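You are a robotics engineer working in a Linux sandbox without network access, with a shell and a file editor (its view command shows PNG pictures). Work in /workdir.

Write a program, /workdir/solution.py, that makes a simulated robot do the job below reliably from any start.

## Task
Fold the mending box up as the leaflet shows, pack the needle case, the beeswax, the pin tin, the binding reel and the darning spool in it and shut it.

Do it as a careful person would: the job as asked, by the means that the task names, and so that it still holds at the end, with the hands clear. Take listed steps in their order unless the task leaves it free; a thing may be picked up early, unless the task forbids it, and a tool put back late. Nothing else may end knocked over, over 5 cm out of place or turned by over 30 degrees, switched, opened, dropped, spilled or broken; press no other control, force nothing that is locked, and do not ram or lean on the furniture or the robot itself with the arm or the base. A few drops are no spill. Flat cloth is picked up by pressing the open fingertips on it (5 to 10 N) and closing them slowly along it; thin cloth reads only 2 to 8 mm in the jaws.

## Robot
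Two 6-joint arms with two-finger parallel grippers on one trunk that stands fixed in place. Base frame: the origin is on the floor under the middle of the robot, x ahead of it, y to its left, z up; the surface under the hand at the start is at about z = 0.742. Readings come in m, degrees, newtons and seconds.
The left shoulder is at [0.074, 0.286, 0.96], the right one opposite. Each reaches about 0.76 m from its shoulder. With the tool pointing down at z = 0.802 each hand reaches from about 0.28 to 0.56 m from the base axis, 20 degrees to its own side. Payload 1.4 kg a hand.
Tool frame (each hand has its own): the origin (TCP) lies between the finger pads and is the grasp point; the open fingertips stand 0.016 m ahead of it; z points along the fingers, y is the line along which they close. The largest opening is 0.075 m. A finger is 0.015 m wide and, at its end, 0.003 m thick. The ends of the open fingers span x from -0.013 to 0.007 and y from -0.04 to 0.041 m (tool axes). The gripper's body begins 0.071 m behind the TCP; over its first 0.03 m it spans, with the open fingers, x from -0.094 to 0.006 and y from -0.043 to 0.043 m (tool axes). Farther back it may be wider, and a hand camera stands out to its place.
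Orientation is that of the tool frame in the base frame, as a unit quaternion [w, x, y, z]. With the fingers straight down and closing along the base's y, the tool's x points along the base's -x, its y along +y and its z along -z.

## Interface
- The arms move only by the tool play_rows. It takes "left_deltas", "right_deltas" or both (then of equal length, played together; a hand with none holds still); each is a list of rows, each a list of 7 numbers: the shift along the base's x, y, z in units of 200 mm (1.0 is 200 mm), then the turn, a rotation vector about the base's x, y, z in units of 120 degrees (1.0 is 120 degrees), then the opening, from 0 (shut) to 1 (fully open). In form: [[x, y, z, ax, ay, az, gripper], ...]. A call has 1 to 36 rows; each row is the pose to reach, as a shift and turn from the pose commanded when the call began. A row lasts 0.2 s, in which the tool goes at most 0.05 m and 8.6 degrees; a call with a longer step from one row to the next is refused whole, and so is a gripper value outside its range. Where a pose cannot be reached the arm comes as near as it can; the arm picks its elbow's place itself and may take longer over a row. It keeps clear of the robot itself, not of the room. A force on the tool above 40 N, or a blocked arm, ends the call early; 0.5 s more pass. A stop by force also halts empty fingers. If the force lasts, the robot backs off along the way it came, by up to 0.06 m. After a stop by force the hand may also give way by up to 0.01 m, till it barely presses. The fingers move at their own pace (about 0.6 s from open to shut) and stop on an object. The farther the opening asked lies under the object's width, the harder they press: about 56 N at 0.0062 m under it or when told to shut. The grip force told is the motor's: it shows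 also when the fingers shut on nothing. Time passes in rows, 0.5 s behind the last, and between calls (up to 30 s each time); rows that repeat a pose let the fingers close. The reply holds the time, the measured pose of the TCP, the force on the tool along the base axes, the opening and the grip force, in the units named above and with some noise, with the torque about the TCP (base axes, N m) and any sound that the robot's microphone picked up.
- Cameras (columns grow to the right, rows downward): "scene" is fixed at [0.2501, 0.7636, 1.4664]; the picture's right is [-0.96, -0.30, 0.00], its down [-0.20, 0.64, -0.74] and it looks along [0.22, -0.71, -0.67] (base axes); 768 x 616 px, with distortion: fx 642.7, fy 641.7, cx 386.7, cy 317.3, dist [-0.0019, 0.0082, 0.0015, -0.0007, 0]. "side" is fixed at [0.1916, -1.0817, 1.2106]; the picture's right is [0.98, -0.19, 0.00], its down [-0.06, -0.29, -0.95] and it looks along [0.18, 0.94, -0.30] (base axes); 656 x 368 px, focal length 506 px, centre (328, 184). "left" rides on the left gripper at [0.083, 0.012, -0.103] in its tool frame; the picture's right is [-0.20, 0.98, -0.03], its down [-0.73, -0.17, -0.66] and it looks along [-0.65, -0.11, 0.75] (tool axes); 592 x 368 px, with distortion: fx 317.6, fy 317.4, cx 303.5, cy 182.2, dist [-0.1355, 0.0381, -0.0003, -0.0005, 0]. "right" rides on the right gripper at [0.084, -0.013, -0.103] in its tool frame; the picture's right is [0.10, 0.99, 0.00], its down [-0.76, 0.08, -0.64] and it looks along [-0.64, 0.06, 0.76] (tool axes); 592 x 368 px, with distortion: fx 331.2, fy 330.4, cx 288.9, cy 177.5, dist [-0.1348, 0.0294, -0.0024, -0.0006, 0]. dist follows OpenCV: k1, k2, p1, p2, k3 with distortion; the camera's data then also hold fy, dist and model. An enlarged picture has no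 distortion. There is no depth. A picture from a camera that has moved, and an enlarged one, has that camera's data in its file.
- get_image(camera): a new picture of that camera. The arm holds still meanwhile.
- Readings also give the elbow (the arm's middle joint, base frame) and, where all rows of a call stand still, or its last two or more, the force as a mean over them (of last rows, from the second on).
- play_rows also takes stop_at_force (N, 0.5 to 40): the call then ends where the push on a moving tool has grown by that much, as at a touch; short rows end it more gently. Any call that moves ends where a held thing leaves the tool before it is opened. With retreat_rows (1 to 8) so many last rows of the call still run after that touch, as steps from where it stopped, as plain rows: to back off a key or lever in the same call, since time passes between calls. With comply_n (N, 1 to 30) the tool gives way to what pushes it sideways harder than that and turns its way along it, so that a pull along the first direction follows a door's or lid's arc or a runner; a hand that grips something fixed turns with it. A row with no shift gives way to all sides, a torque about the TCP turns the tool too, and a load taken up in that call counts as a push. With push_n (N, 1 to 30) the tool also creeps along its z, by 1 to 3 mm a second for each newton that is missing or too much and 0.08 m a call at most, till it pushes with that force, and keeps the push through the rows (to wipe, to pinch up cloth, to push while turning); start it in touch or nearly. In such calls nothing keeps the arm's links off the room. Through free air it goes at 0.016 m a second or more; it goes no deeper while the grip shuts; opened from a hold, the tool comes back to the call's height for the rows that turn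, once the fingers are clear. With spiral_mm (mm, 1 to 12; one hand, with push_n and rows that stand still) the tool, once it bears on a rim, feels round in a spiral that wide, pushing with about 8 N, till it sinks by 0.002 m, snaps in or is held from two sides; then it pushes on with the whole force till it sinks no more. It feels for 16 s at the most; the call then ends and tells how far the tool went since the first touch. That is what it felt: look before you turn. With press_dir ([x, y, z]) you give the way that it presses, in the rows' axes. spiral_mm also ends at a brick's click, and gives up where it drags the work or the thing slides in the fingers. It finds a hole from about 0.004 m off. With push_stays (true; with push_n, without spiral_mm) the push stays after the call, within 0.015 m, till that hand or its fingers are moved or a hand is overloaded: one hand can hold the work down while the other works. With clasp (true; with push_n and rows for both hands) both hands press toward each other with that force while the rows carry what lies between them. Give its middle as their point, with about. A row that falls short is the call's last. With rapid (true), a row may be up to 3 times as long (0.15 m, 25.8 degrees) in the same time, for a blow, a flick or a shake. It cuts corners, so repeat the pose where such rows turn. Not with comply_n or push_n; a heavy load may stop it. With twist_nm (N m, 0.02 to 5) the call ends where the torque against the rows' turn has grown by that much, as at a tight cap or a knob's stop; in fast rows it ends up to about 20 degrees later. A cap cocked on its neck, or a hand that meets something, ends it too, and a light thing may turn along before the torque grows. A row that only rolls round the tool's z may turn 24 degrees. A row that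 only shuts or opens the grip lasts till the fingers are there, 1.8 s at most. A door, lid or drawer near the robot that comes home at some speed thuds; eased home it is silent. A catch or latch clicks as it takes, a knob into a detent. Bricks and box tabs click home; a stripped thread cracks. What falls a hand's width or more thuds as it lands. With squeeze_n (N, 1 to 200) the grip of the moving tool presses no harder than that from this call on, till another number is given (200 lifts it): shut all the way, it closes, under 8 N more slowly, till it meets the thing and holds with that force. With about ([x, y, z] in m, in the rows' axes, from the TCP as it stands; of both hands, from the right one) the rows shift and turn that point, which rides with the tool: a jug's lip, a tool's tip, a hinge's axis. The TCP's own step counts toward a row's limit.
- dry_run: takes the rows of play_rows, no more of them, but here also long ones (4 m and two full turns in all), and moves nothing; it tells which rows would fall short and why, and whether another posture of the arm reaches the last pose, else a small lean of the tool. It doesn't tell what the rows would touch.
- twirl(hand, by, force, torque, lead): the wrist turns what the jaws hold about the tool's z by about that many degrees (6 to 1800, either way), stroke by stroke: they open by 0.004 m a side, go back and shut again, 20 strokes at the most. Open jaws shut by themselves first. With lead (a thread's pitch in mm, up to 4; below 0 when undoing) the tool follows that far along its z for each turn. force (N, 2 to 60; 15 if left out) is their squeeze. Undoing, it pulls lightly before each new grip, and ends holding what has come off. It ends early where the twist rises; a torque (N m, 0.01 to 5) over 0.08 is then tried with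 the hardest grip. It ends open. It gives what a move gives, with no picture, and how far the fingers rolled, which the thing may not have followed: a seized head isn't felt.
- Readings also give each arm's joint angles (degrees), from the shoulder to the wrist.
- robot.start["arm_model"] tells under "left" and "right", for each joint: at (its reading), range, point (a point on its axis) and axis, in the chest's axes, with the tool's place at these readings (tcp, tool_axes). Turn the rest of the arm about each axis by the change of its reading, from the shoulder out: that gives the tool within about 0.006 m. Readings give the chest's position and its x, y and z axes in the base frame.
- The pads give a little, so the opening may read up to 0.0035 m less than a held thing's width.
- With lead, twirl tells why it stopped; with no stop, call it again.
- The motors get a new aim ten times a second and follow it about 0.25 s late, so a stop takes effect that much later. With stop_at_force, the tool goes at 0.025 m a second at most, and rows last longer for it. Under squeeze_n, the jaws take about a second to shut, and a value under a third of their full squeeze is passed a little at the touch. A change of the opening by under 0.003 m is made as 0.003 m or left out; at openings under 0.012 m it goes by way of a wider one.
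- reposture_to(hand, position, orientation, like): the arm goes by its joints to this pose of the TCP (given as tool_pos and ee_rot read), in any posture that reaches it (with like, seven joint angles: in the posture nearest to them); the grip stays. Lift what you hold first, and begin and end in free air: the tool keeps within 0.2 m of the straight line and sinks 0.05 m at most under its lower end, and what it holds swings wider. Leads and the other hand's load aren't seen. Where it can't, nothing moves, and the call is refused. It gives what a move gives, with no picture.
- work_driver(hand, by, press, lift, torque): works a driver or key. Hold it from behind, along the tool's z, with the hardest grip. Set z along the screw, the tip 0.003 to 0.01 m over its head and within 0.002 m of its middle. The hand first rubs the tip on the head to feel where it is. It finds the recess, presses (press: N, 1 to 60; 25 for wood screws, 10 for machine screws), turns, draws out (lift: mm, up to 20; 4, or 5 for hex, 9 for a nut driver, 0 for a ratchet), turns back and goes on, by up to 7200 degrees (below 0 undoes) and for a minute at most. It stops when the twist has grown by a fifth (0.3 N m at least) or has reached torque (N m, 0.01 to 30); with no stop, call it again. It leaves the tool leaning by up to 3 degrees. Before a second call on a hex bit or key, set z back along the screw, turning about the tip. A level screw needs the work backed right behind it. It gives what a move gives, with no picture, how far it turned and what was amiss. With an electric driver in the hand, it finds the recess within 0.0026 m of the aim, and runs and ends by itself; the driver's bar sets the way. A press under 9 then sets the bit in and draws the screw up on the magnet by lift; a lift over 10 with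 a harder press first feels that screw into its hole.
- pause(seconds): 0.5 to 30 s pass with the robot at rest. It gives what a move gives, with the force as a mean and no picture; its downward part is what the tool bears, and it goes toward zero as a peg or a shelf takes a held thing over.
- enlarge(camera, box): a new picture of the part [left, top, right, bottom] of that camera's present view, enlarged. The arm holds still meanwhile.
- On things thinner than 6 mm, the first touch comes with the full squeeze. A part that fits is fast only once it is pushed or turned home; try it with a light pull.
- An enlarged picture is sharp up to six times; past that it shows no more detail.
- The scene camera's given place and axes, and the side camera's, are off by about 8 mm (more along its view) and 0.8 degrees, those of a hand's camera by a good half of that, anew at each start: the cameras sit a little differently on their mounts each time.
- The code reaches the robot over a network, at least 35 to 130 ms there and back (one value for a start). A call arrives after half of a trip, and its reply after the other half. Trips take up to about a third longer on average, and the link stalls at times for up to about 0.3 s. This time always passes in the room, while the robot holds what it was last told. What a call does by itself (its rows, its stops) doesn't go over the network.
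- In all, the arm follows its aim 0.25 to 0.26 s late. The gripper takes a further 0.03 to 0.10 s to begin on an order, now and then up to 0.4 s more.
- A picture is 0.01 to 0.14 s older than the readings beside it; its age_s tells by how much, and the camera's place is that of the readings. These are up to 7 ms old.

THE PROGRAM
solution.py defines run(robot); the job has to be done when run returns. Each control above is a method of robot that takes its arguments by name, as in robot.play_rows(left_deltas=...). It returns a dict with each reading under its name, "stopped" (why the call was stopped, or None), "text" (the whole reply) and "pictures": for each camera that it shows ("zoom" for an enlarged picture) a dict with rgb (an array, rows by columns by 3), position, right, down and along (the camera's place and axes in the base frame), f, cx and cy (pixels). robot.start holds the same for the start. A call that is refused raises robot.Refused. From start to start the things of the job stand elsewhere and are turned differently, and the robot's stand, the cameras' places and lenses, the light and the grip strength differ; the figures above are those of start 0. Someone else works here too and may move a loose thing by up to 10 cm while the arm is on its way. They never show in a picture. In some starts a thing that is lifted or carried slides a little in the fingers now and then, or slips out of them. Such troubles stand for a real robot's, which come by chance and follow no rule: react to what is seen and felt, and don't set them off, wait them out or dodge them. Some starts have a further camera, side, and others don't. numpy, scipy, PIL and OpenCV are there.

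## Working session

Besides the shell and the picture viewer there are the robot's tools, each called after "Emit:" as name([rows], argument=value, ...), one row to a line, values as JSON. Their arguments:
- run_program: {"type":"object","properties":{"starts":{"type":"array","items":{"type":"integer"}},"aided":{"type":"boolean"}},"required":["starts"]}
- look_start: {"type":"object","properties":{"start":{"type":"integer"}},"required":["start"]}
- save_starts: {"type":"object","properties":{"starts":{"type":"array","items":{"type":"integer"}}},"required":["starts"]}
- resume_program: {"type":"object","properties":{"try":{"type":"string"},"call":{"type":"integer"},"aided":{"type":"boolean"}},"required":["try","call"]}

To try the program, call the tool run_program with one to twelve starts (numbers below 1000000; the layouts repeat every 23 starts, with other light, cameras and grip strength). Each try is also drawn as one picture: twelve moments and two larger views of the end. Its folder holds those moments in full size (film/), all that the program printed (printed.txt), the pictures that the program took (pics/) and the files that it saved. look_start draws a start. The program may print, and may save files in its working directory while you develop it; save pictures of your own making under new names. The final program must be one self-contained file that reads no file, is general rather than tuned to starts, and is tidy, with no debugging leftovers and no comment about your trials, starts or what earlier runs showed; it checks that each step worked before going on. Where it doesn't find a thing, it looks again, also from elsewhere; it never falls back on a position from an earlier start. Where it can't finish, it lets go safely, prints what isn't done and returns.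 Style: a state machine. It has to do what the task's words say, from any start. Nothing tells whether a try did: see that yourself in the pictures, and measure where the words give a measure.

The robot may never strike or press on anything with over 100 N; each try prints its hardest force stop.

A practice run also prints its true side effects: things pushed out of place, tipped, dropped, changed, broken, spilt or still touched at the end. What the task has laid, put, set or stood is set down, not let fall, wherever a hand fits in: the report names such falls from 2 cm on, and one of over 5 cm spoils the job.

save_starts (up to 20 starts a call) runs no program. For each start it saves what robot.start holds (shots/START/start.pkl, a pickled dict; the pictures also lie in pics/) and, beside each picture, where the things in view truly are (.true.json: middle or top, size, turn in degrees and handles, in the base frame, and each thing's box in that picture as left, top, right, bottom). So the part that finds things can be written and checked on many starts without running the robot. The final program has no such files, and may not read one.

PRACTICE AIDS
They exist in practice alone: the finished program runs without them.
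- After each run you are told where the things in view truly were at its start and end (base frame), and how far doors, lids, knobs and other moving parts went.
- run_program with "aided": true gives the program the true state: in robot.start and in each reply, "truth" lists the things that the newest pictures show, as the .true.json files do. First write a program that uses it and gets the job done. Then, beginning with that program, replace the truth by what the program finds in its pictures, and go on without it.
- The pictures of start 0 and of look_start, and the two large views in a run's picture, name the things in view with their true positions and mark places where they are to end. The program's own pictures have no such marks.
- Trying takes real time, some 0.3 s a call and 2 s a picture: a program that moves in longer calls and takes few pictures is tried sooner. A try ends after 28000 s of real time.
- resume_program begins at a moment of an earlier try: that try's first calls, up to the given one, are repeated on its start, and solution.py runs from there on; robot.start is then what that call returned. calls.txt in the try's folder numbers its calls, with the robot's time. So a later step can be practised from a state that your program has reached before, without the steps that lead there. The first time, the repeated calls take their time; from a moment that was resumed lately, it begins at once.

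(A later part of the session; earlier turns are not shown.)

```bash
cd /workdir && ls && cat build.sh && wc -l src/*.py
```

```text
__pycache__
_t.py
ba.py
build.sh
data.py
dev.py
dry.py
dryall.sh
ed.py
feas.py
feas2.py
flat.py
kfit.py
kfit2.py
kfit3.py
kp.py
last.sh
lg.sh
mk.sh
mock.py
mont.py
old
pic.py
pics
plot.py
py.sh
rect.py
runs
shots
solution.py
src
src_057
src_059
start0
t1.py
t10.py
t11.py
t12.py
t13.py
t14.py
t15.py
t16.py
t17.py
t2.py
t3.py
t4.py
t5.py
t6.py
t7.py
t8.py
t9.py
top.py
tr.py
why.py
#!/bin/bash
# dev build; extra modules (e.g. r) are appended
cd /workdir/src; cat $(for m in base carton vision track things arm bench watch ways plan hands job debug "$@"; do echo $m.py; done) > ../solution.py; python3 -m py_compile ../solution.py
   291 src/arm.py
   103 src/base.py
   123 src/bench.py
   144 src/carton.py
    93 src/debug.py
   285 src/hands.py
   198 src/job.py
     1 src/k.py
    19 src/p.py
   174 src/plan.py
     3 src/r.py
   184 src/things.py
   251 src/track.py
    43 src/vision.py
   237 src/watch.py
   354 src/ways.py
    46 src/x.py
  2549 total
```

```bash
cd /workdir && cat src/hands.py
```

```text
# ---------------------------------------------------------------------------------------------
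# Carrying out the steps
# ---------------------------------------------------------------------------------------------

# worked: the creases that it bends. dwell: seconds to hold the bend. pin: the other hand's force, and where it may press.
Step = namedtuple('Step', 'script options worked dwell pin', defaults=((), 0, None))
FLIPS = (1, -1)
WIDTHS = dict(grip=(1, 13), press=(1, 28), nip=(24, 43))
FLOOR = list(itertools.product((-60, 0, 60), (-45, 0, 45)))
SLOTS = [(0, 2), (-46, -27), (46, -27), (-46, 31), (46, 31)]
SPARE_SLOTS = [(0, -27), (0, 31), (-46, 2), (46, 2)]


def carry_step(panels, route, twists=(0,), **more):
    return Step(carrying, choices(panel=panels, along=(-40, 0, 40), twist=twists, skew=(-45, -20, 0, 20, 45), flip=FLIPS, route=[route]), **more)


class Hands(Planner):
    def __init__(self, robot):
        super().__init__(robot)
        self.worked = ()

    def way(self, plan):
        return plan.step.script(self.box, **plan.option)[0]

    def arrange(self, team_at):
        """The plans that `team_at` gives, after sliding the carton to where it gives good ones if need be."""
        for moves in range(7):
            team = team_at(np.eye(4), -1, 9)
            if worth(team) > (0.3 if moves == 0 else 0.15 - 0.15 * moves):
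                return team
            plan = self.slide_plan(team_at, True) or not self.box.locked and self.slide_plan(team_at, False)
            if not plan:
                break
            self.perform(plan)
        if plan:
            raise Stuck('the box does not get to where the hands can work on it')
        if not team:
            raise Cramped('there is no room for the hands')
        return team

    def slide_plan(self, team_at, turning):
        """A plan for sliding the carton as far toward a better place as one hold allows, or None. It takes a grip to turn it."""
        def steps(route):
            if turning:
                return carry_step(walls, route), Step(towing, choices(ear=ears, tilt=(0, -20, 20), flip=FLIPS, route=[route]))
            return Step(dragging, choices(spot=FLOOR[::2], tilt=(10, 35), bearing=range(0, 360, 90), roll=range(0, 360, 90), route=[route])),

        box = self.box
        walls = [side for side in SIDES if box[side] > 30] + ['front'] * box.locked
        ears = [ear for ear in EARS if 18 < box[ear] < 50 and box[PANELS[ear]['parent']] < 6]
        route = self.better_place(team_at, turning) if walls or ears or not turning else []
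        for least, length in itertools.product((0.3, -0.3), range(len(route), 0, -1)):
            for step in steps(route[:length]):
                plan = self.plan(Repertoire(box, step), least=least)
                if plan:
                    return plan

    def work(self, steps):
        """Do whichever of these steps comes easiest."""
        def team_at(*terms):
            if self.box not in stocks:
                stocks[self.box] = [Repertoire(self.box, step) for step in steps]
            return best_team([self.plan(stock, *terms)] for stock in stocks[self.box])

        stocks = {}
        plan, = self.arrange(team_at)
        self.perform(plan)
        return plan

    def approach(self, plan):
        """Bring the hand to its first station, and give its way for the carton as it is seen from there."""
        log('==', plan.step.script.__name__, plan.arm.side, *['%s=%s' % kv for kv in plan.option.items() if kv[0] not in ('route', 'item', 'others')], plan.merit)  #D
        first = self.way(plan)[0]
        self.travel(plan.arm, plan.arm.reach(first.T), first.gap)
        self.glance(plan.arm)
        return self.way(plan)

    def go(self, arm, way, *phases, speed=0.06, **options):
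        self.follow({arm: [(s.T, s.gap, s.push) for s in way if s.phase in phases]}, speed, **options)

    def bear(self, arm, stations):
        """Push through the stations, with as much force as it takes to keep up with them."""
        extra = 0
        for s in stations:
            usual, way = np.linalg.norm(s.push), unit(s.push)
            for _ in range(4):
                force = usual + np.clip(extra, -usual, 5)
                self.move(arm, shifted(s.T, GIVE * force * way), gap=s.gap, push=force * way, speed=0.04)
                lag = apply(arm.aim, TIP) - arm.tip
                extra = force - usual + 230 * lag @ way
                if lag @ way < 3 * MM or force == usual + 5:
                    break
            trace(self, arm, s)  #D
            if lag @ way > 3 * MM and np.linalg.norm(lag) > 0.018:
                raise Stuck('the card is jammed')

    def lock(self, arm, stations):
        """Work the pinched double wall shut over the floor, then drag it down until its tabs click. The other hand holds against it."""
        def strain(s):
            counter = pinning - 0.3 * s.push * (1, 1, 0)
            self.follow({arm: [(shifted(s.T, GIVE * s.push), s.gap, s.push)], other: [(other.aim, 0.0, counter)]})
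            self.take(self.robot.pause(seconds=0.8))

        other = self.other(arm)
        pinning = other.push
        for down in (2, -10, 12, -10, 12, 0):
            strain(stations[0]._replace(gap=0.0, push=self.box.along(0, -15, -down)))
            if arm.width < 0.011:
                break
        if not 0.006 < arm.width < 0.011:
            raise Stuck('the double wall does not close')
        for s in stations:
            if self.clicks < 2:
                strain(s)
                trace(self, arm, s)  #D
        strain(stations[0]._replace(push=np.zeros(3)))

    def perform(self, plan):
        """Carry out a plan for one hand, and see what has come of it."""
        arm, other, step = plan.arm, self.other(plan.arm), plan.step
        if not step.pin:
            self.park(other, clear_of=[plan.swept])
        else:
            self.park(arm, clear_of=[other.balls(other.reach(plan.pin), 0.0)])
            self.travel(other, other.reach(shifted(plan.pin, 0.04 * UP)), 0.0)
            self.move(other, shifted(plan.pin, 0.004 * UP), speed=0.05)
            self.move(other, push=-step.pin[0] * UP)
        way, self.worked = self.approach(plan), step.worked
        try:
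            for phase in dict.fromkeys(s.phase for s in way[1:]):
                part = [s for s in way if s.phase == phase]
                if phase in ('bend', 'raise', 'roll') and part[0].push.any():
                    self.bear(arm, part)
                elif phase == 'nip':
                    self.move(arm, gap=0.0, squeeze_n=6)
                    self.take(self.robot.pause(seconds=1))
                elif phase == 'tow':
                    self.move(arm, *[s.T for s in part], speed=0.06)
                elif phase == 'lock':
                    self.lock(arm, part)
                else:
                    self.go(arm, way, phase, speed=0.03 if phase in ('meet', 'grip', 'press') else 0.06, squeeze_n=6 if step.script is towing and phase != 'leave' else 200)
                    if phase in ('grip', 'bend', 'lift', 'press'): trace(self, arm, part[-1])  #D
                if phase == 'near':
                    self.settle(arm)
                if phase == 'drag':
                    self.settle(arm, within=3 * MM, free={arm: np.eye(3)[:2]})
                if phase in WIDTHS and not WIDTHS[phase][0] < arm.width / MM < WIDTHS[phase][1]:
                    raise Stuck('the fingers missed the card')
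                if phase in ('bend', 'carry') and step.dwell:
                    self.take(self.robot.pause(seconds=step.dwell))
        finally:
            reached = min(reversed(part), key=lambda s: np.dot(apart(s.T, arm.T), (1, 0.1))).box
            self.adopt(reached if step.script in (carrying, towing, dragging) else reached.placed(self.box.T))
        if step.pin:
            self.park(arm)
            self.move(other)
            self.move(other, shifted(other.aim, 0.04 * UP))
        self.survey(*step.worked)

    def let_go(self):
        """Put back whatever is held, and take both hands away from the work; one that pins the carton goes last."""
        if self.source and self.source[0].width > 0.012:
            arm, way = self.source
            self.travel(arm, arm.reach(way[0].T))
            self.move(arm, way[2].T)
        self.source = None
        for arm in sorted(self.arms, key=lambda arm: -arm.push[2]):
            if self.clearances(arm, arm.q[None], arm.width).min() < 0.03:
                gap = min(arm.width + 0.016, OPEN) if arm.gap < arm.width - MM else arm.gap
                with suppress(Stuck):
                    self.play({arm: [(arm.q, gap, np.zeros(3))]}, 0.05, squeeze_n=200)
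                ways = [np.clip(arm.reach(shifted(backed(arm.T, back), (ahead, 0, up))), arm.low, arm.high)
                        for back, ahead, up in ((0.055, 0, 0), (0.035, 0, 0.025), (0, 0, 0.055), (0, 0.03, 0.055))]
                room = [np.minimum(self.clearances(arm, np.linspace(arm.q, q, 8), gap), 0.01).sum() for q in ways]
                self.play({arm: [(ways[np.argmax(room)], gap, np.zeros(3))]}, 0.07)
            self.park(arm)

    def transfer(self, name, looks=3):
        """Take an item from wherever it is and set it down in the carton. Where the hand finds it elsewhere, it plans again."""
        def team_at(*terms):
            if self.box not in stocks:
                stocks[self.box] = []
                for tilt, yaws in itertools.product((0, 15, -15, 30, -30, 42, -42), [range(0, 360, 15)] if item.round else [(0, 180), (90, 270)]):
                    pick = Repertoire(self.box, Step(picking, choices(item=[item], yaw=yaws, tilt=[tilt], play=(18, 10), others=[others()])))
                    picks = list(filter(None, (self.plan(pick, arms=[arm]) for arm in self.arms)))
                    options = choices(item=[item], yaw=yaws[:1], tilt=[tilt], slot=slots, turn=range(0, 360, 30), others=[others()])
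                    stocks[self.box] += itertools.product(picks, [Repertoire(self.box, Step(stowing, options))] if picks else [])
            return best_team([pick, self.plan(stock, *terms, arms=[pick.arm])] for pick, stock in stocks[self.box] if pick.merit > terms[1])

        def others():
            return [other for other in self.items.values() if other.name != name]

        item, stocks, slots = self.items[name], {}, SLOTS + SPARE_SLOTS * (self.setbacks > 1)
        self.mind(but=name)
        pick, stow = self.arrange(team_at)
        arm, way = pick.arm, self.way(pick)
        log('== pack', name, arm.side, *['%s=%s' % kv for p in (pick, stow) for kv in p.option.items() if kv[0] not in ('item', 'others')], pick.merit, stow.merit)  #D
        self.park(self.other(arm), clear_of=[pick.swept, stow.swept])
        self.travel(arm, arm.reach(way[0].T), way[0].gap)
        shot = self.hand_shot(arm)
        unseen = self.spot_items([name], [shot]) and self.spot_items([name], self.views_of(item.T[None, :3, 3], 0.11))
        self.mind(but=name)
        seen = self.items[name]
        turn = wrap(2 * (heading(seen.T) - heading(item.T))) / 2
        elsewhere = apart(seen.T, item.T)[0] > 0.012 or abs(turn) > 15 * DEG and not item.round
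        if elsewhere and looks > 1:
            return self.transfer(name, looks - 1)
        if elsewhere or unseen and shot.covers(item.balls[:, :3], shot.T).mean() > 0.9:
            raise Stuck('the %s has been moved' % name)
        seen = seen.placed(pose(rot(UP * turn * (not item.round)) @ item.T[:3, :3], (*seen.T[:2, 3], item.T[2, 3])))
        way = picking(self.box, **{**pick.option, 'item': seen})[0]
        self.go(arm, way, 'near')
        self.settle(arm)
        self.go(arm, way, 'meet', speed=0.04)
        self.settle(arm, within=1.5 * MM)
        self.move(arm, gap=0.0, squeeze_n=14)
        self.take(self.robot.pause(seconds=1))
        log('  grip', arm.width / MM, seen.size / MM)  #D
        if arm.width < 0.012:
            raise Stuck('the fingers missed the %s' % name)
        self.source = arm, way
        self.go(arm, way, 'lift')
        self.travel(arm, arm.reach(self.way(stow)[0].T), margin=0.02)
        self.glance()
        over, near, down, _ = self.way(stow)
        self.move(arm, over.T, near.T, speed=0.06)
        self.settle(arm)
        self.move(arm, shifted(down.T, -3 * MM * UP), speed=0.03)
        if arm.width < 0.012:
            raise Stuck('the %s has slipped out' % name)
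        self.source = None
        self.move(arm, gap=arm.width + 9 * MM, speed=0.01)
        self.items[name] = item.placed(self.box.T @ pose(rot(UP * stow.option['turn'] * DEG), vec(*stow.option['slot'], 1.5) * MM))
        self.move(arm, over.T, speed=0.06, squeeze_n=200)
        self.mind()

    def lower_lid(self, push, hold):
        """One hand steadies the tray while the other brings the lid over until its wings are between the walls."""
        self.park(push.arm, clear_of=[hold.swept])
        steady = self.approach(hold)
        self.go(hold.arm, steady, 'near')
        self.settle(hold.arm)
        self.go(hold.arm, steady, 'meet', 'hold', speed=0.03)
        way = self.approach(push)
        self.go(push.arm, way, 'near')
        self.settle(push.arm)
        self.bear(push.arm, [s for s in way if s.phase == 'raise'])
        self.bear(push.arm, [s for s in way if s.phase == 'lower'])
        self.go(hold.arm, steady, 'leave', speed=0.03)
        self.box = self.box.bent(back=90, lid=58)

    def tuck_flap(self, push, tuck):
        """The second hand takes over the lid, and tucks the flap in while the first stands behind the carton."""
        one, two = push.arm, tuck.arm
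        result = find_carton(self.box, self.views_of(self.box.outline(), 0.02) + [self.hand_shot(two)], 0.016, 6, ['lid'])
        check_box(self, result, [], self.box, 'lowered', [])  #D
        if share(result.found)[0] > 50 and share(result.found)[1] > 0.5:
            self.adopt(self.box.placed(result.box.T))
        two.bias = np.zeros(3)
        way, behind = self.approach(tuck), self.way(push)
        self.go(two, way, 'near')
        self.settle(two)
        self.go(two, way, 'hold', speed=0.03)
        self.go(one, behind, 'round')
        self.settle(one)
        brace, = (s.T for s in behind if s.phase == 'brace')
        self.move(one, brace, speed=0.03)
        back, unloaded = self.box.along(0, 1), (one.bias, two.bias)
        for s in way:
            if s.phase == 'free':
                one.bias, two.bias = unloaded
            if s.phase in ('tuck', 'free', 'shut', 'press'):
                counter = -back * max(s.push @ back, 0)
                self.follow({two: [(shifted(s.T, GIVE * s.push), s.gap, s.push)], one: [(shifted(brace, GIVE * counter), 0.0, counter)]}, 0.03)
                if s.phase == 'tuck':
                    self.settle(one, two, within=1.5 * MM, free={one: [back], two: [back, UP]})
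                trace(self, two, s)  #D
        self.take(self.robot.pause(seconds=8))
        self.go(one, behind, 'leave')
        self.go(two, way, 'ease', 'leave')
        self.box = self.box.bent(back=88, lid=93, flap=86)
```

```bash
cd /workdir && cat src/arm.py src/base.py
```

```text
# ---------------------------------------------------------------------------------------------
# The arms
# ---------------------------------------------------------------------------------------------

OPEN = 0.075
TIP = vec(0, 0, 0.016)
JOINTS = [0, 1, 3, 4, 5, 6]
LINKS, FINGERS, PADS = 16, 50, 36  # how many balls cover the arm's links, the fingers, and their front halves
FRICTION = vec(0.13, 0.22, 0.22, 0.15, 0.15, 0.18) * DEG
STIFFNESS = vec(80, 80, 80, 10, 10, 10)
MOST_LEAN = vec(10, 10, 10, 19, 22, 22) * DEG  # a joint that is sent much farther than it can go counts as blocked
GIVE = 0.45 * MM  # how far the fingertips yield to each newton without the readings showing it
# What calibration finds: joint zeros, mount tilt, mount shift, camera turn, camera shift, wrist give.
ERROR_USUAL = np.r_[vec(0, 0.9, 0, 0, 0, 0, 0, -0.9) * DEG, np.zeros(9), 0.5 * DEG]
ERROR_SPREAD = np.r_[vec(1.2, 1.2, 0.8, 3.5, 2.5, 3, 0.3, 0.4) * DEG, [0.01] * 3, [0.4 * DEG] * 3, [0.005] * 3, 0.15 * DEG]
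LEVERS = np.array([(0, 0, 0.29, 0.24, 0, 0), (0.44, 0, 0, 0, -0.19, 0.03), np.zeros(6)])  # of the joints on a tool straight ahead


def tip_at(R, tip):
    """Tool pose with the point between the fingertips at `tip`."""
    return pose(R, np.asarray(tip, float) - R @ TIP)


def slanted(out, angle):
    """Direction at this angle from the vertical toward `out`."""
    return out * np.sin(angle)[..., None] + UP * np.cos(angle)[..., None]


class Arm:
    """One arm: its joints, the errors of its readings, and what it was last told. Takes arrays of postures."""

    def __init__(self, side, start):
        model, chest = start['arm_model'][side], np.array(start['chest position'])
        at, p = np.array(model['at'])[JOINTS] * DEG, np.array(model['point'])[JOINTS] + chest
        self.side, self.mirror = side, -np.sign(model['axis'][0][2])
        self.low, self.high = (np.array(model['range'])[JOINTS] + (1.5, -1.5)).T * DEG
        self.low[[2, 4]], self.high[4] = (27 * DEG, 12 * DEG), 168 * DEG
        self.base, out = vec(*p[0, :2], p[1, 2]), level_axes(-self.mirror * at[0])[0]
        self.lengths = np.linalg.norm([p[1] - self.base, p[2] - p[1], p[3] - p[2], np.cross(p[4] - p[3], model['axis'][JOINTS[4]])], axis=1)
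        self.crank = at[1] + at[2] - math.atan2((p[3] - p[2]) @ out, (p[3] - p[2])[2])
        self.hand = np.zeros(3)
        self.hand = apply(inv(self.chain(at)[0]), model['tcp'] + chest)
        self.errors = ERROR_USUAL.copy()
        self.read(start)
        self.mount = inv(self.reading) @ View(start['pictures'][side]).T
        self.shape = self.hand_shape()
        self.gap = min(self.width, OPEN)
        self.restart()

    def read(self, reply):
        if self.side + '_tool_pos' in reply:
            w, x, y, z = reply[self.side + '_ee_rot']
            self.reading = pose(Rot.from_quat([x, y, z, w]).as_matrix(), reply[self.side + '_tool_pos'])
            self.q = self.inverse(self.reading)
            self.force = np.array(reply.get(self.side + '_mean force', reply[self.side + '_contact_force']))
            self.width = reply[self.side + '_grip_width']

    def restart(self):
        """Take the present reading as what was last commanded."""
        self.command, self.goal = self.reading.copy(), self.q.copy()
        self.slip, self.bias, self.push = np.zeros(6), np.zeros(3), np.zeros(3)

    def chain(self, q):
        """Tool pose, and a point and the axis of each joint, of the ideal arm."""
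        q, m = np.moveaxis(q, -1, 0), self.mirror
        out, across = level_axes(-m * q[0])
        pitch = q[1] + q[2] + q[3]
        ahead, over = slanted(out, pitch), slanted(out, pitch - math.pi / 2)
        links = [0 * out, out, slanted(out, q[1]), slanted(out, q[1] + q[2] - self.crank), ahead, 0 * out]
        points = self.base + np.cumsum(np.stack(links, -2) * np.r_[0, self.lengths, 0][:, None], -2)
        z = ahead * np.sin(q[4])[..., None] - m * across * np.cos(q[4])[..., None]
        x = m * np.cross(z, over) * np.sin(q[5])[..., None] - over * np.cos(q[5])[..., None]
        T = np.zeros(z.shape[:-1] + (4, 4)) + np.eye(4)
        T[..., :3, :3] = np.stack([x, np.cross(z, x), z], -1)
        T[..., :3, 3] = points[..., 5, :] + T[..., :3, :3] @ self.hand
        return T, points, np.stack([0 * out - m * UP, across, across, across, m * over, -m * z], -2)

    def inverse(self, T):
        """The ideal arm's joints for a tool pose; the elbow comes out straight where it is too far."""
        x, z, m = T[..., :3, 0], T[..., :3, 2], self.mirror
        wrist = T[..., :3, 3] - T[..., :3, :3] @ self.hand - self.base
        yaw = np.arctan2(wrist[..., 1], wrist[..., 0])
        out, across = level_axes(yaw)
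        pitch = np.arctan2((z * out).sum(-1), z[..., 2]) % (2 * math.pi)
        over = slanted(out, pitch - math.pi / 2)
        shoulder, upper, fore, last = self.lengths
        r, h = (wrist * out).sum(-1) - shoulder - last * np.sin(pitch), wrist[..., 2] - last * np.cos(pitch)
        elbow = np.arccos(np.clip((r * r + h * h - upper ** 2 - fore ** 2) / (2 * upper * fore), -1, 1))
        rise = np.arctan2(r, h) - np.arctan2(fore * np.sin(elbow), upper + fore * np.cos(elbow))
        return np.stack([-m * yaw, rise, elbow + self.crank, pitch - rise - elbow - self.crank, np.arccos(np.clip(-m * (z * across).sum(-1), -1, 1)),
                         np.arctan2(m * (x * np.cross(z, over)).sum(-1), -(x * over).sum(-1))], -1)

    def faults(self, q, errors=None):
        """By how much the real joints differ from their readings, and the real mount from the ideal one."""
        e = self.errors if errors is None else errors
        pitch, load = q[..., 1:4].sum(-1), np.zeros(q.shape)
        load[..., 3], load[..., 4] = 1.3 * np.sin(pitch), -0.55 * np.cos(q[..., 4]) * np.cos(pitch)
        return e[:6] + e[17] * load + 0.08 * DEG * np.tanh(load / 0.05), shifted(turn_about(self.base - 0.04 * UP, vec(e[6], e[7], 0), 1), e[8:11])

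    def amends(self, q, errors=None):
        """The shift by which the arm makes up for its joints' zero errors, and the part of it that is left as the elbow straightens."""
        shift = LEVERS @ (self.errors if errors is None else errors)[:6] * (1, self.mirror, 1)
        rise, elbow = q[..., 1], q[..., 2] - self.crank
        needed = level_axes(-self.mirror * q[..., 0])[0] @ shift * (np.sin(rise) / self.lengths[2] + np.sin(rise + elbow) / self.lengths[1])
        part = np.clip(0.15 * np.sin(elbow - 0.075 * np.sign(needed)) / (np.abs(needed) + 1e-9), 0, 1)
        return shift * part[..., None], part

    def true_chain(self, q, errors=None):
        """The chain of the real arm, at joint readings q."""
        off, M = self.faults(q, errors)
        T, points, axes = self.chain(q + off)
        shift = self.amends(q + off, errors)[0]
        return M @ shifted(T, shift), apply(M, points + shift[..., None, :] * vec(0, 0, 0.5, 1, 1, 1)[:, None]), axes @ M[:3, :3].T

    def reach(self, T):
        """The joint readings at which the real tool has this pose."""
        T = inv(self.faults(self.q)[1]) @ T
        q = self.inverse(T)
        for _ in range(3):
            q = self.inverse(shifted(T, -self.amends(q)[0]))
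        return q - self.faults(q - self.faults(q)[0])[0]

    def spare(self, q):
        """How far the joints are from their limits."""
        return np.minimum(q - self.low, self.high - q).min(-1)

    def camera(self, q, errors=None):
        e = self.errors if errors is None else errors
        return self.true_chain(q, e)[0] @ self.mount @ pose(rot(e[11:14]), e[14:17])

    @property
    def T(self):
        return self.true_chain(self.q)[0]

    @property
    def aim(self):
        return self.true_chain(self.goal)[0]

    @property
    def tip(self):
        return apply(self.T, TIP)

    def lean(self, q, push):
        """How far each joint must be sent beyond q for the fingertips to push with this force."""
        T, points, axes = self.chain(q)
        tip = T[..., :3, :3] @ TIP + T[..., :3, 3]
        return (np.cross(axes, tip[..., None, :] - points) * push[..., None, :]).sum(-1) / STIFFNESS

    def hand_shape(self):
        """Balls that cover the shut hand: x, y, z and radius in the tool frame, and which way each goes as it opens."""
        balls = []
        for back, radius, across in ((2, 2, (4, 0, -5)), (8, 2.5, (4, -3, -10)), (16, 3, (3, -6, -15)), (25, 4, (2, -9, -20)),
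                                     (36, 6, (0, -13, -26)), (49, 9, (-3, -18, -33)), (63, 12, (-6, -25, -44)),
                                     (79, 14, (-8, -32, -56, -80))):
            balls += [(x, m * radius, 16 - back, radius, m) for x in across for m in (1, -1)]
        balls += [(x, y, -82, 13, 0) for x in (-6, -31, -57, -82) for y in (-31, 0, 31)]
        balls += [(-44, 0, z, 31, 0) for z in (-112, -140, -168)] + [(-80, 0, -103, 14, 0)]
        lens = self.mount[:3, 3] / MM - 12 * self.mount[:3, 2]
        balls += [(*(lens + t * (vec(-16, 0, -122) - lens)), 18 if t == 0 else 8, 0) for t in np.arange(0, 1, 0.17)]
        return np.array(balls) * (MM, MM, MM, MM, 0.5)

    def hand_balls(self, T, gap):
        local = self.shape[:, :3] + np.multiply.outer(gap, self.shape[:, 4:] * (0, 1, 0))
        P = local @ np.swapaxes(T[..., :3, :3], -1, -2) + T[..., None, :3, 3]
        return np.concatenate([P, 0 * P[..., :1] + self.shape[:, 3:4]], -1)

    def link_balls(self, q):
        _, p, axes = self.true_chain(q)
        p, axes = np.moveaxis(p, -2, 0), np.moveaxis(axes, -2, 0)
        bulge = 0.05 * np.cross(p[3] - p[2], axes[2]) / self.lengths[2]
        links = [(p[j] + t * (p[j + 1] - p[j]), 0.048) for j in (1, 2) for t in np.linspace(0, 1, 6)]
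        links += [(p[2] + t * (p[3] - p[2]) + (1 - t) * bulge, 0.04) for t in (0.25, 0.5)]
        links += [(p[4] + 0.06 * self.mirror * axes[4], 0.038), ((p[3] + p[4]) / 2 + 0.02 * self.mirror * axes[4], 0.04)]
        return np.stack([np.concatenate([P, 0 * P[..., :1] + radius], -1) for P, radius in links], -2)

    def balls(self, q, gap):
        """Balls that cover the whole arm in the base frame, the upper arm's first."""
        return np.concatenate([self.link_balls(q), self.hand_balls(self.true_chain(q)[0], gap)], -2)


class Rig:
    """Moves one or both arms along paths of joint readings."""

    def __init__(self, robot):
        self.robot = robot
        self.left, self.right = self.arms = [Arm(side, robot.start) for side in ('left', 'right')]
        self.clicks = 0
        self.source = None  # while an item is held: the arm, and the way by which it was picked up

    def other(self, arm):
        return self.right if arm is self.left else self.left

    def take(self, reply):
        for arm in self.arms:
            arm.read(reply)
        self.clicks += sum(line.count('click') for line in reply['text'].splitlines() if 'heard' in line)
        return reply

    def play(self, tracks, speed=0.15, spin=35, **options):
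        """tracks: for each arm equally many (joint readings, opening, push); speed in m/s, spin in degrees/s."""
        keys = {arm: np.array([np.r_[key] for key in [(arm.goal, arm.gap, arm.push)] + track]) for arm, track in tracks.items()}
        spans = []
        for arm, K in keys.items():
            P = [arm.chain(k[:6])[0] for k in K]
            halfway = [arm.chain(k[:6])[0] for k in (K[1:] + K[:-1]) / 2]
            steps = 2.1 * np.array([np.maximum(apart(a, m), apart(m, b)) for a, m, b in zip(P, halfway, P[1:])])
            change = np.abs(np.diff(K, axis=0))
            spans += [steps[:, 0] / speed, steps[:, 1] / DEG / spin, change[:, :6].max(1) / DEG / 45,
                      change[:, 6] / min(0.1, 2 * speed), change[:, 7:].max(1) / 12]
        clock = np.r_[0, np.cumsum(np.max(spans, 0) + 1e-6)]
        times = np.linspace(0, clock[-1], int(clock[-1] / 0.2) + 2)[1:]
        for part in np.array_split(times, (len(times) + 33) // 34):
            self.send({arm: np.array([np.interp(part, clock, k) for k in K.T]).T for arm, K in keys.items()}, options)

    def send(self, steps, options):
        """Play the steps. Card that parts from a finger ends a call, which is no reason not to go on."""
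        for _ in range(5):
            sent = {arm: self.rows(arm, S) for arm, S in steps.items()}
            reply = self.take(self.robot.play_rows(**{arm.side + '_deltas': [row for row, _ in rows] for arm, rows in sent.items()}, **options))
            short = dict(re.findall(r'(left|right) hand out of reach\D*(\d+)', reply['text']))
            if short and not reply['stopped']:
                last = min(map(int, short.values())) - 1
                for arm, S in steps.items():
                    arm.command, arm.goal, arm.gap, arm.push = sent[arm][last][1], S[last, :6], S[last, 6], S[last, 7:]
                    if arm.side in short:
                        arm.restart()
                raise Stuck('the %s hand fell short' % min(short))
            if not reply['stopped']:
                return
            parted = re.search(r'row (\d+).*held thing', reply['stopped'])
            if self.source or not parted:
                break
            for arm in self.arms:
                S = steps.get(arm, np.r_[arm.goal, arm.gap, arm.push][None])
                arm.command, steps[arm] = arm.reading.copy(), np.vstack([S[int(parted[1]):], S[-1], S[-1]])
            count = max(map(len, steps.values()))
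            steps = {arm: np.resize(S, (count, S.shape[1])) for arm, S in steps.items()}
        for arm in self.arms:
            arm.restart()
        raise Stuck('the move was cut short: %s' % reply['stopped'])

    @staticmethod
    def rows(arm, steps):
        """Rows for play_rows and their poses, leading each joint by the angle that friction and the push hold it back."""
        rows, first = [], arm.command
        for step in steps:
            arm.slip = np.clip(arm.slip + (step[:6] - arm.goal) / (0.2 * DEG), -1, 1)
            arm.goal, arm.gap, arm.push = step[:6], step[6], step[7:]
            lean = arm.lean(arm.goal, arm.push)
            T = shifted(arm.chain(arm.goal + arm.slip * FRICTION + lean / max(1, np.abs(lean / MOST_LEAN).max()))[0], arm.bias)
            far, turn = apart(arm.command, T)
            arm.command = T = blend(arm.command, T, 1 / max(1, far / 0.049, turn / DEG / 8.5))
            row = np.r_[(T[:3, 3] - first[:3, 3]) / 0.2, rotvec(T[:3, :3] @ first[:3, :3].T) / DEG / 120, np.clip(arm.gap / OPEN, 0, 1)]
            rows.append((row.tolist(), T))
        return rows

    def trace(self, paths):
        """Joint tracks for straight moves through (tool pose, opening, push) stations."""
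        paths = {arm: [(arm.aim, arm.gap, arm.push)] + list(path) for arm, path in paths.items()}
        tracks = {arm: [(arm.goal,)] for arm in paths}
        for i in range(1, len(next(iter(paths.values())))):
            far, turn = np.max([apart(path[i - 1][0], path[i][0]) for path in paths.values()], 0)
            count = int(max(far / 0.012, turn / DEG / 5)) + 1
            for arm, path in paths.items():
                (A, a, f), (B, b, g) = path[i - 1], path[i]
                for t in np.arange(1, count + 1) / count:
                    q = arm.reach(blend(A, B, t))
                    if arm.spare(q) < 0:
                        raise Stuck('the %s hand cannot reach' % arm.side)
                    tracks[arm].append((q, a + t * (b - a), f + t * (g - f)))
        return {arm: track[1:] for arm, track in tracks.items()}

    def follow(self, paths, speed=0.1, **options):
        self.play(self.trace(paths), speed, **options)

    def move(self, arm, *poses, gap=None, push=np.zeros(3), speed=0.1, **options):
        self.follow({arm: [(T, arm.gap if gap is None else gap, push) for T in poses or [arm.aim]]}, speed, **options)

    def settle(self, *arms, within=0.7 * MM, free=None):
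        """Nudge the hands until they stand where they were sent. `free` gives the directions in which a hand in touch can move."""
        axes = {arm: np.array((free or {}).get(arm, np.eye(3))) for arm in arms}
        for gain in (0.8, 0.7, 0.6, 0.6):
            off = {arm: axes[arm] @ (apply(arm.aim, TIP) - arm.tip) @ axes[arm] for arm in arms}
            off = {arm: d for arm, d in off.items() if np.linalg.norm(d) > within}
            if not off:
                return
            for arm, d in off.items():
                arm.bias = np.clip(arm.bias + gain * d, -0.015, 0.015)
            self.play({arm: [(arm.goal, arm.gap, arm.push)] for arm in off})
import itertools
import math
import re
from collections import Counter, namedtuple
from contextlib import suppress
from functools import cached_property

import numpy as np
import cv2
from scipy import ndimage
from scipy.optimize import least_squares
from scipy.spatial.distance import cdist
from scipy.spatial.transform import Rotation as Rot

DEG = math.pi / 180
MM = 0.001
UP = np.array([0.0, 0.0, 1.0])


def vec(*a):
    return np.array(a, float)


def unit(v):
    v = np.asarray(v, float)
    return v / np.linalg.norm(v)


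def rot(v):
    """Rotation matrix of a rotation vector."""
    return cv2.Rodrigues(np.asarray(v, float))[0]


def rotvec(R):
    return Rot.from_matrix(R).as_rotvec()


def pose(R=None, p=(0, 0, 0)):
    T = np.eye(4)
    if R is not None:
        T[:3, :3] = R
    T[:3, 3] = p
    return T


def inv(T):
    return pose(T[:3, :3].T, -T[:3, :3].T @ T[:3, 3])


def apply(T, P):
    return np.asarray(P, float) @ T[:3, :3].T + T[:3, 3]


def turn_about(point, axis, angle):
    R = rot(np.asarray(axis, float) * angle)
    return pose(R, point - R @ point)


def blend(A, B, t):
    return pose(rot(rotvec(B[:3, :3] @ A[:3, :3].T) * t) @ A[:3, :3], A[:3, 3] + t * (B[:3, 3] - A[:3, 3]))


def apart(A, B):
    """Distance and angle between two poses."""
    return np.linalg.norm(A[:3, 3] - B[:3, 3]), np.linalg.norm(rotvec(B[:3, :3] @ A[:3, :3].T))


def shifted(T, d):
    T = T.copy()
    T[..., :3, 3] += d
    return T


def backed(T, distance):
    return shifted(T, -distance * T[:3, 2])


def aimed(z, x):
    """Tool orientation with the fingers along z and the camera side as near to x as can be."""
    z, x = unit(z), np.asarray(x, float)
    x = unit(x - z * (z @ x))
    return np.column_stack([x, np.cross(z, x), z])


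def level_axes(yaw):
    c, s = np.cos(yaw), np.sin(yaw)
    return np.stack([c, s, 0 * c], -1), np.stack([-s, c, 0 * c], -1)


def heading(T):
    return math.atan2(T[1, 0], T[0, 0])


def wrap(angle):
    return (angle + math.pi) % (2 * math.pi) - math.pi


class Stuck(Exception):
    """A step cannot be carried out as things stand."""


class Cramped(Stuck):
    """There is no place on the bench where the hands can do a step."""
```

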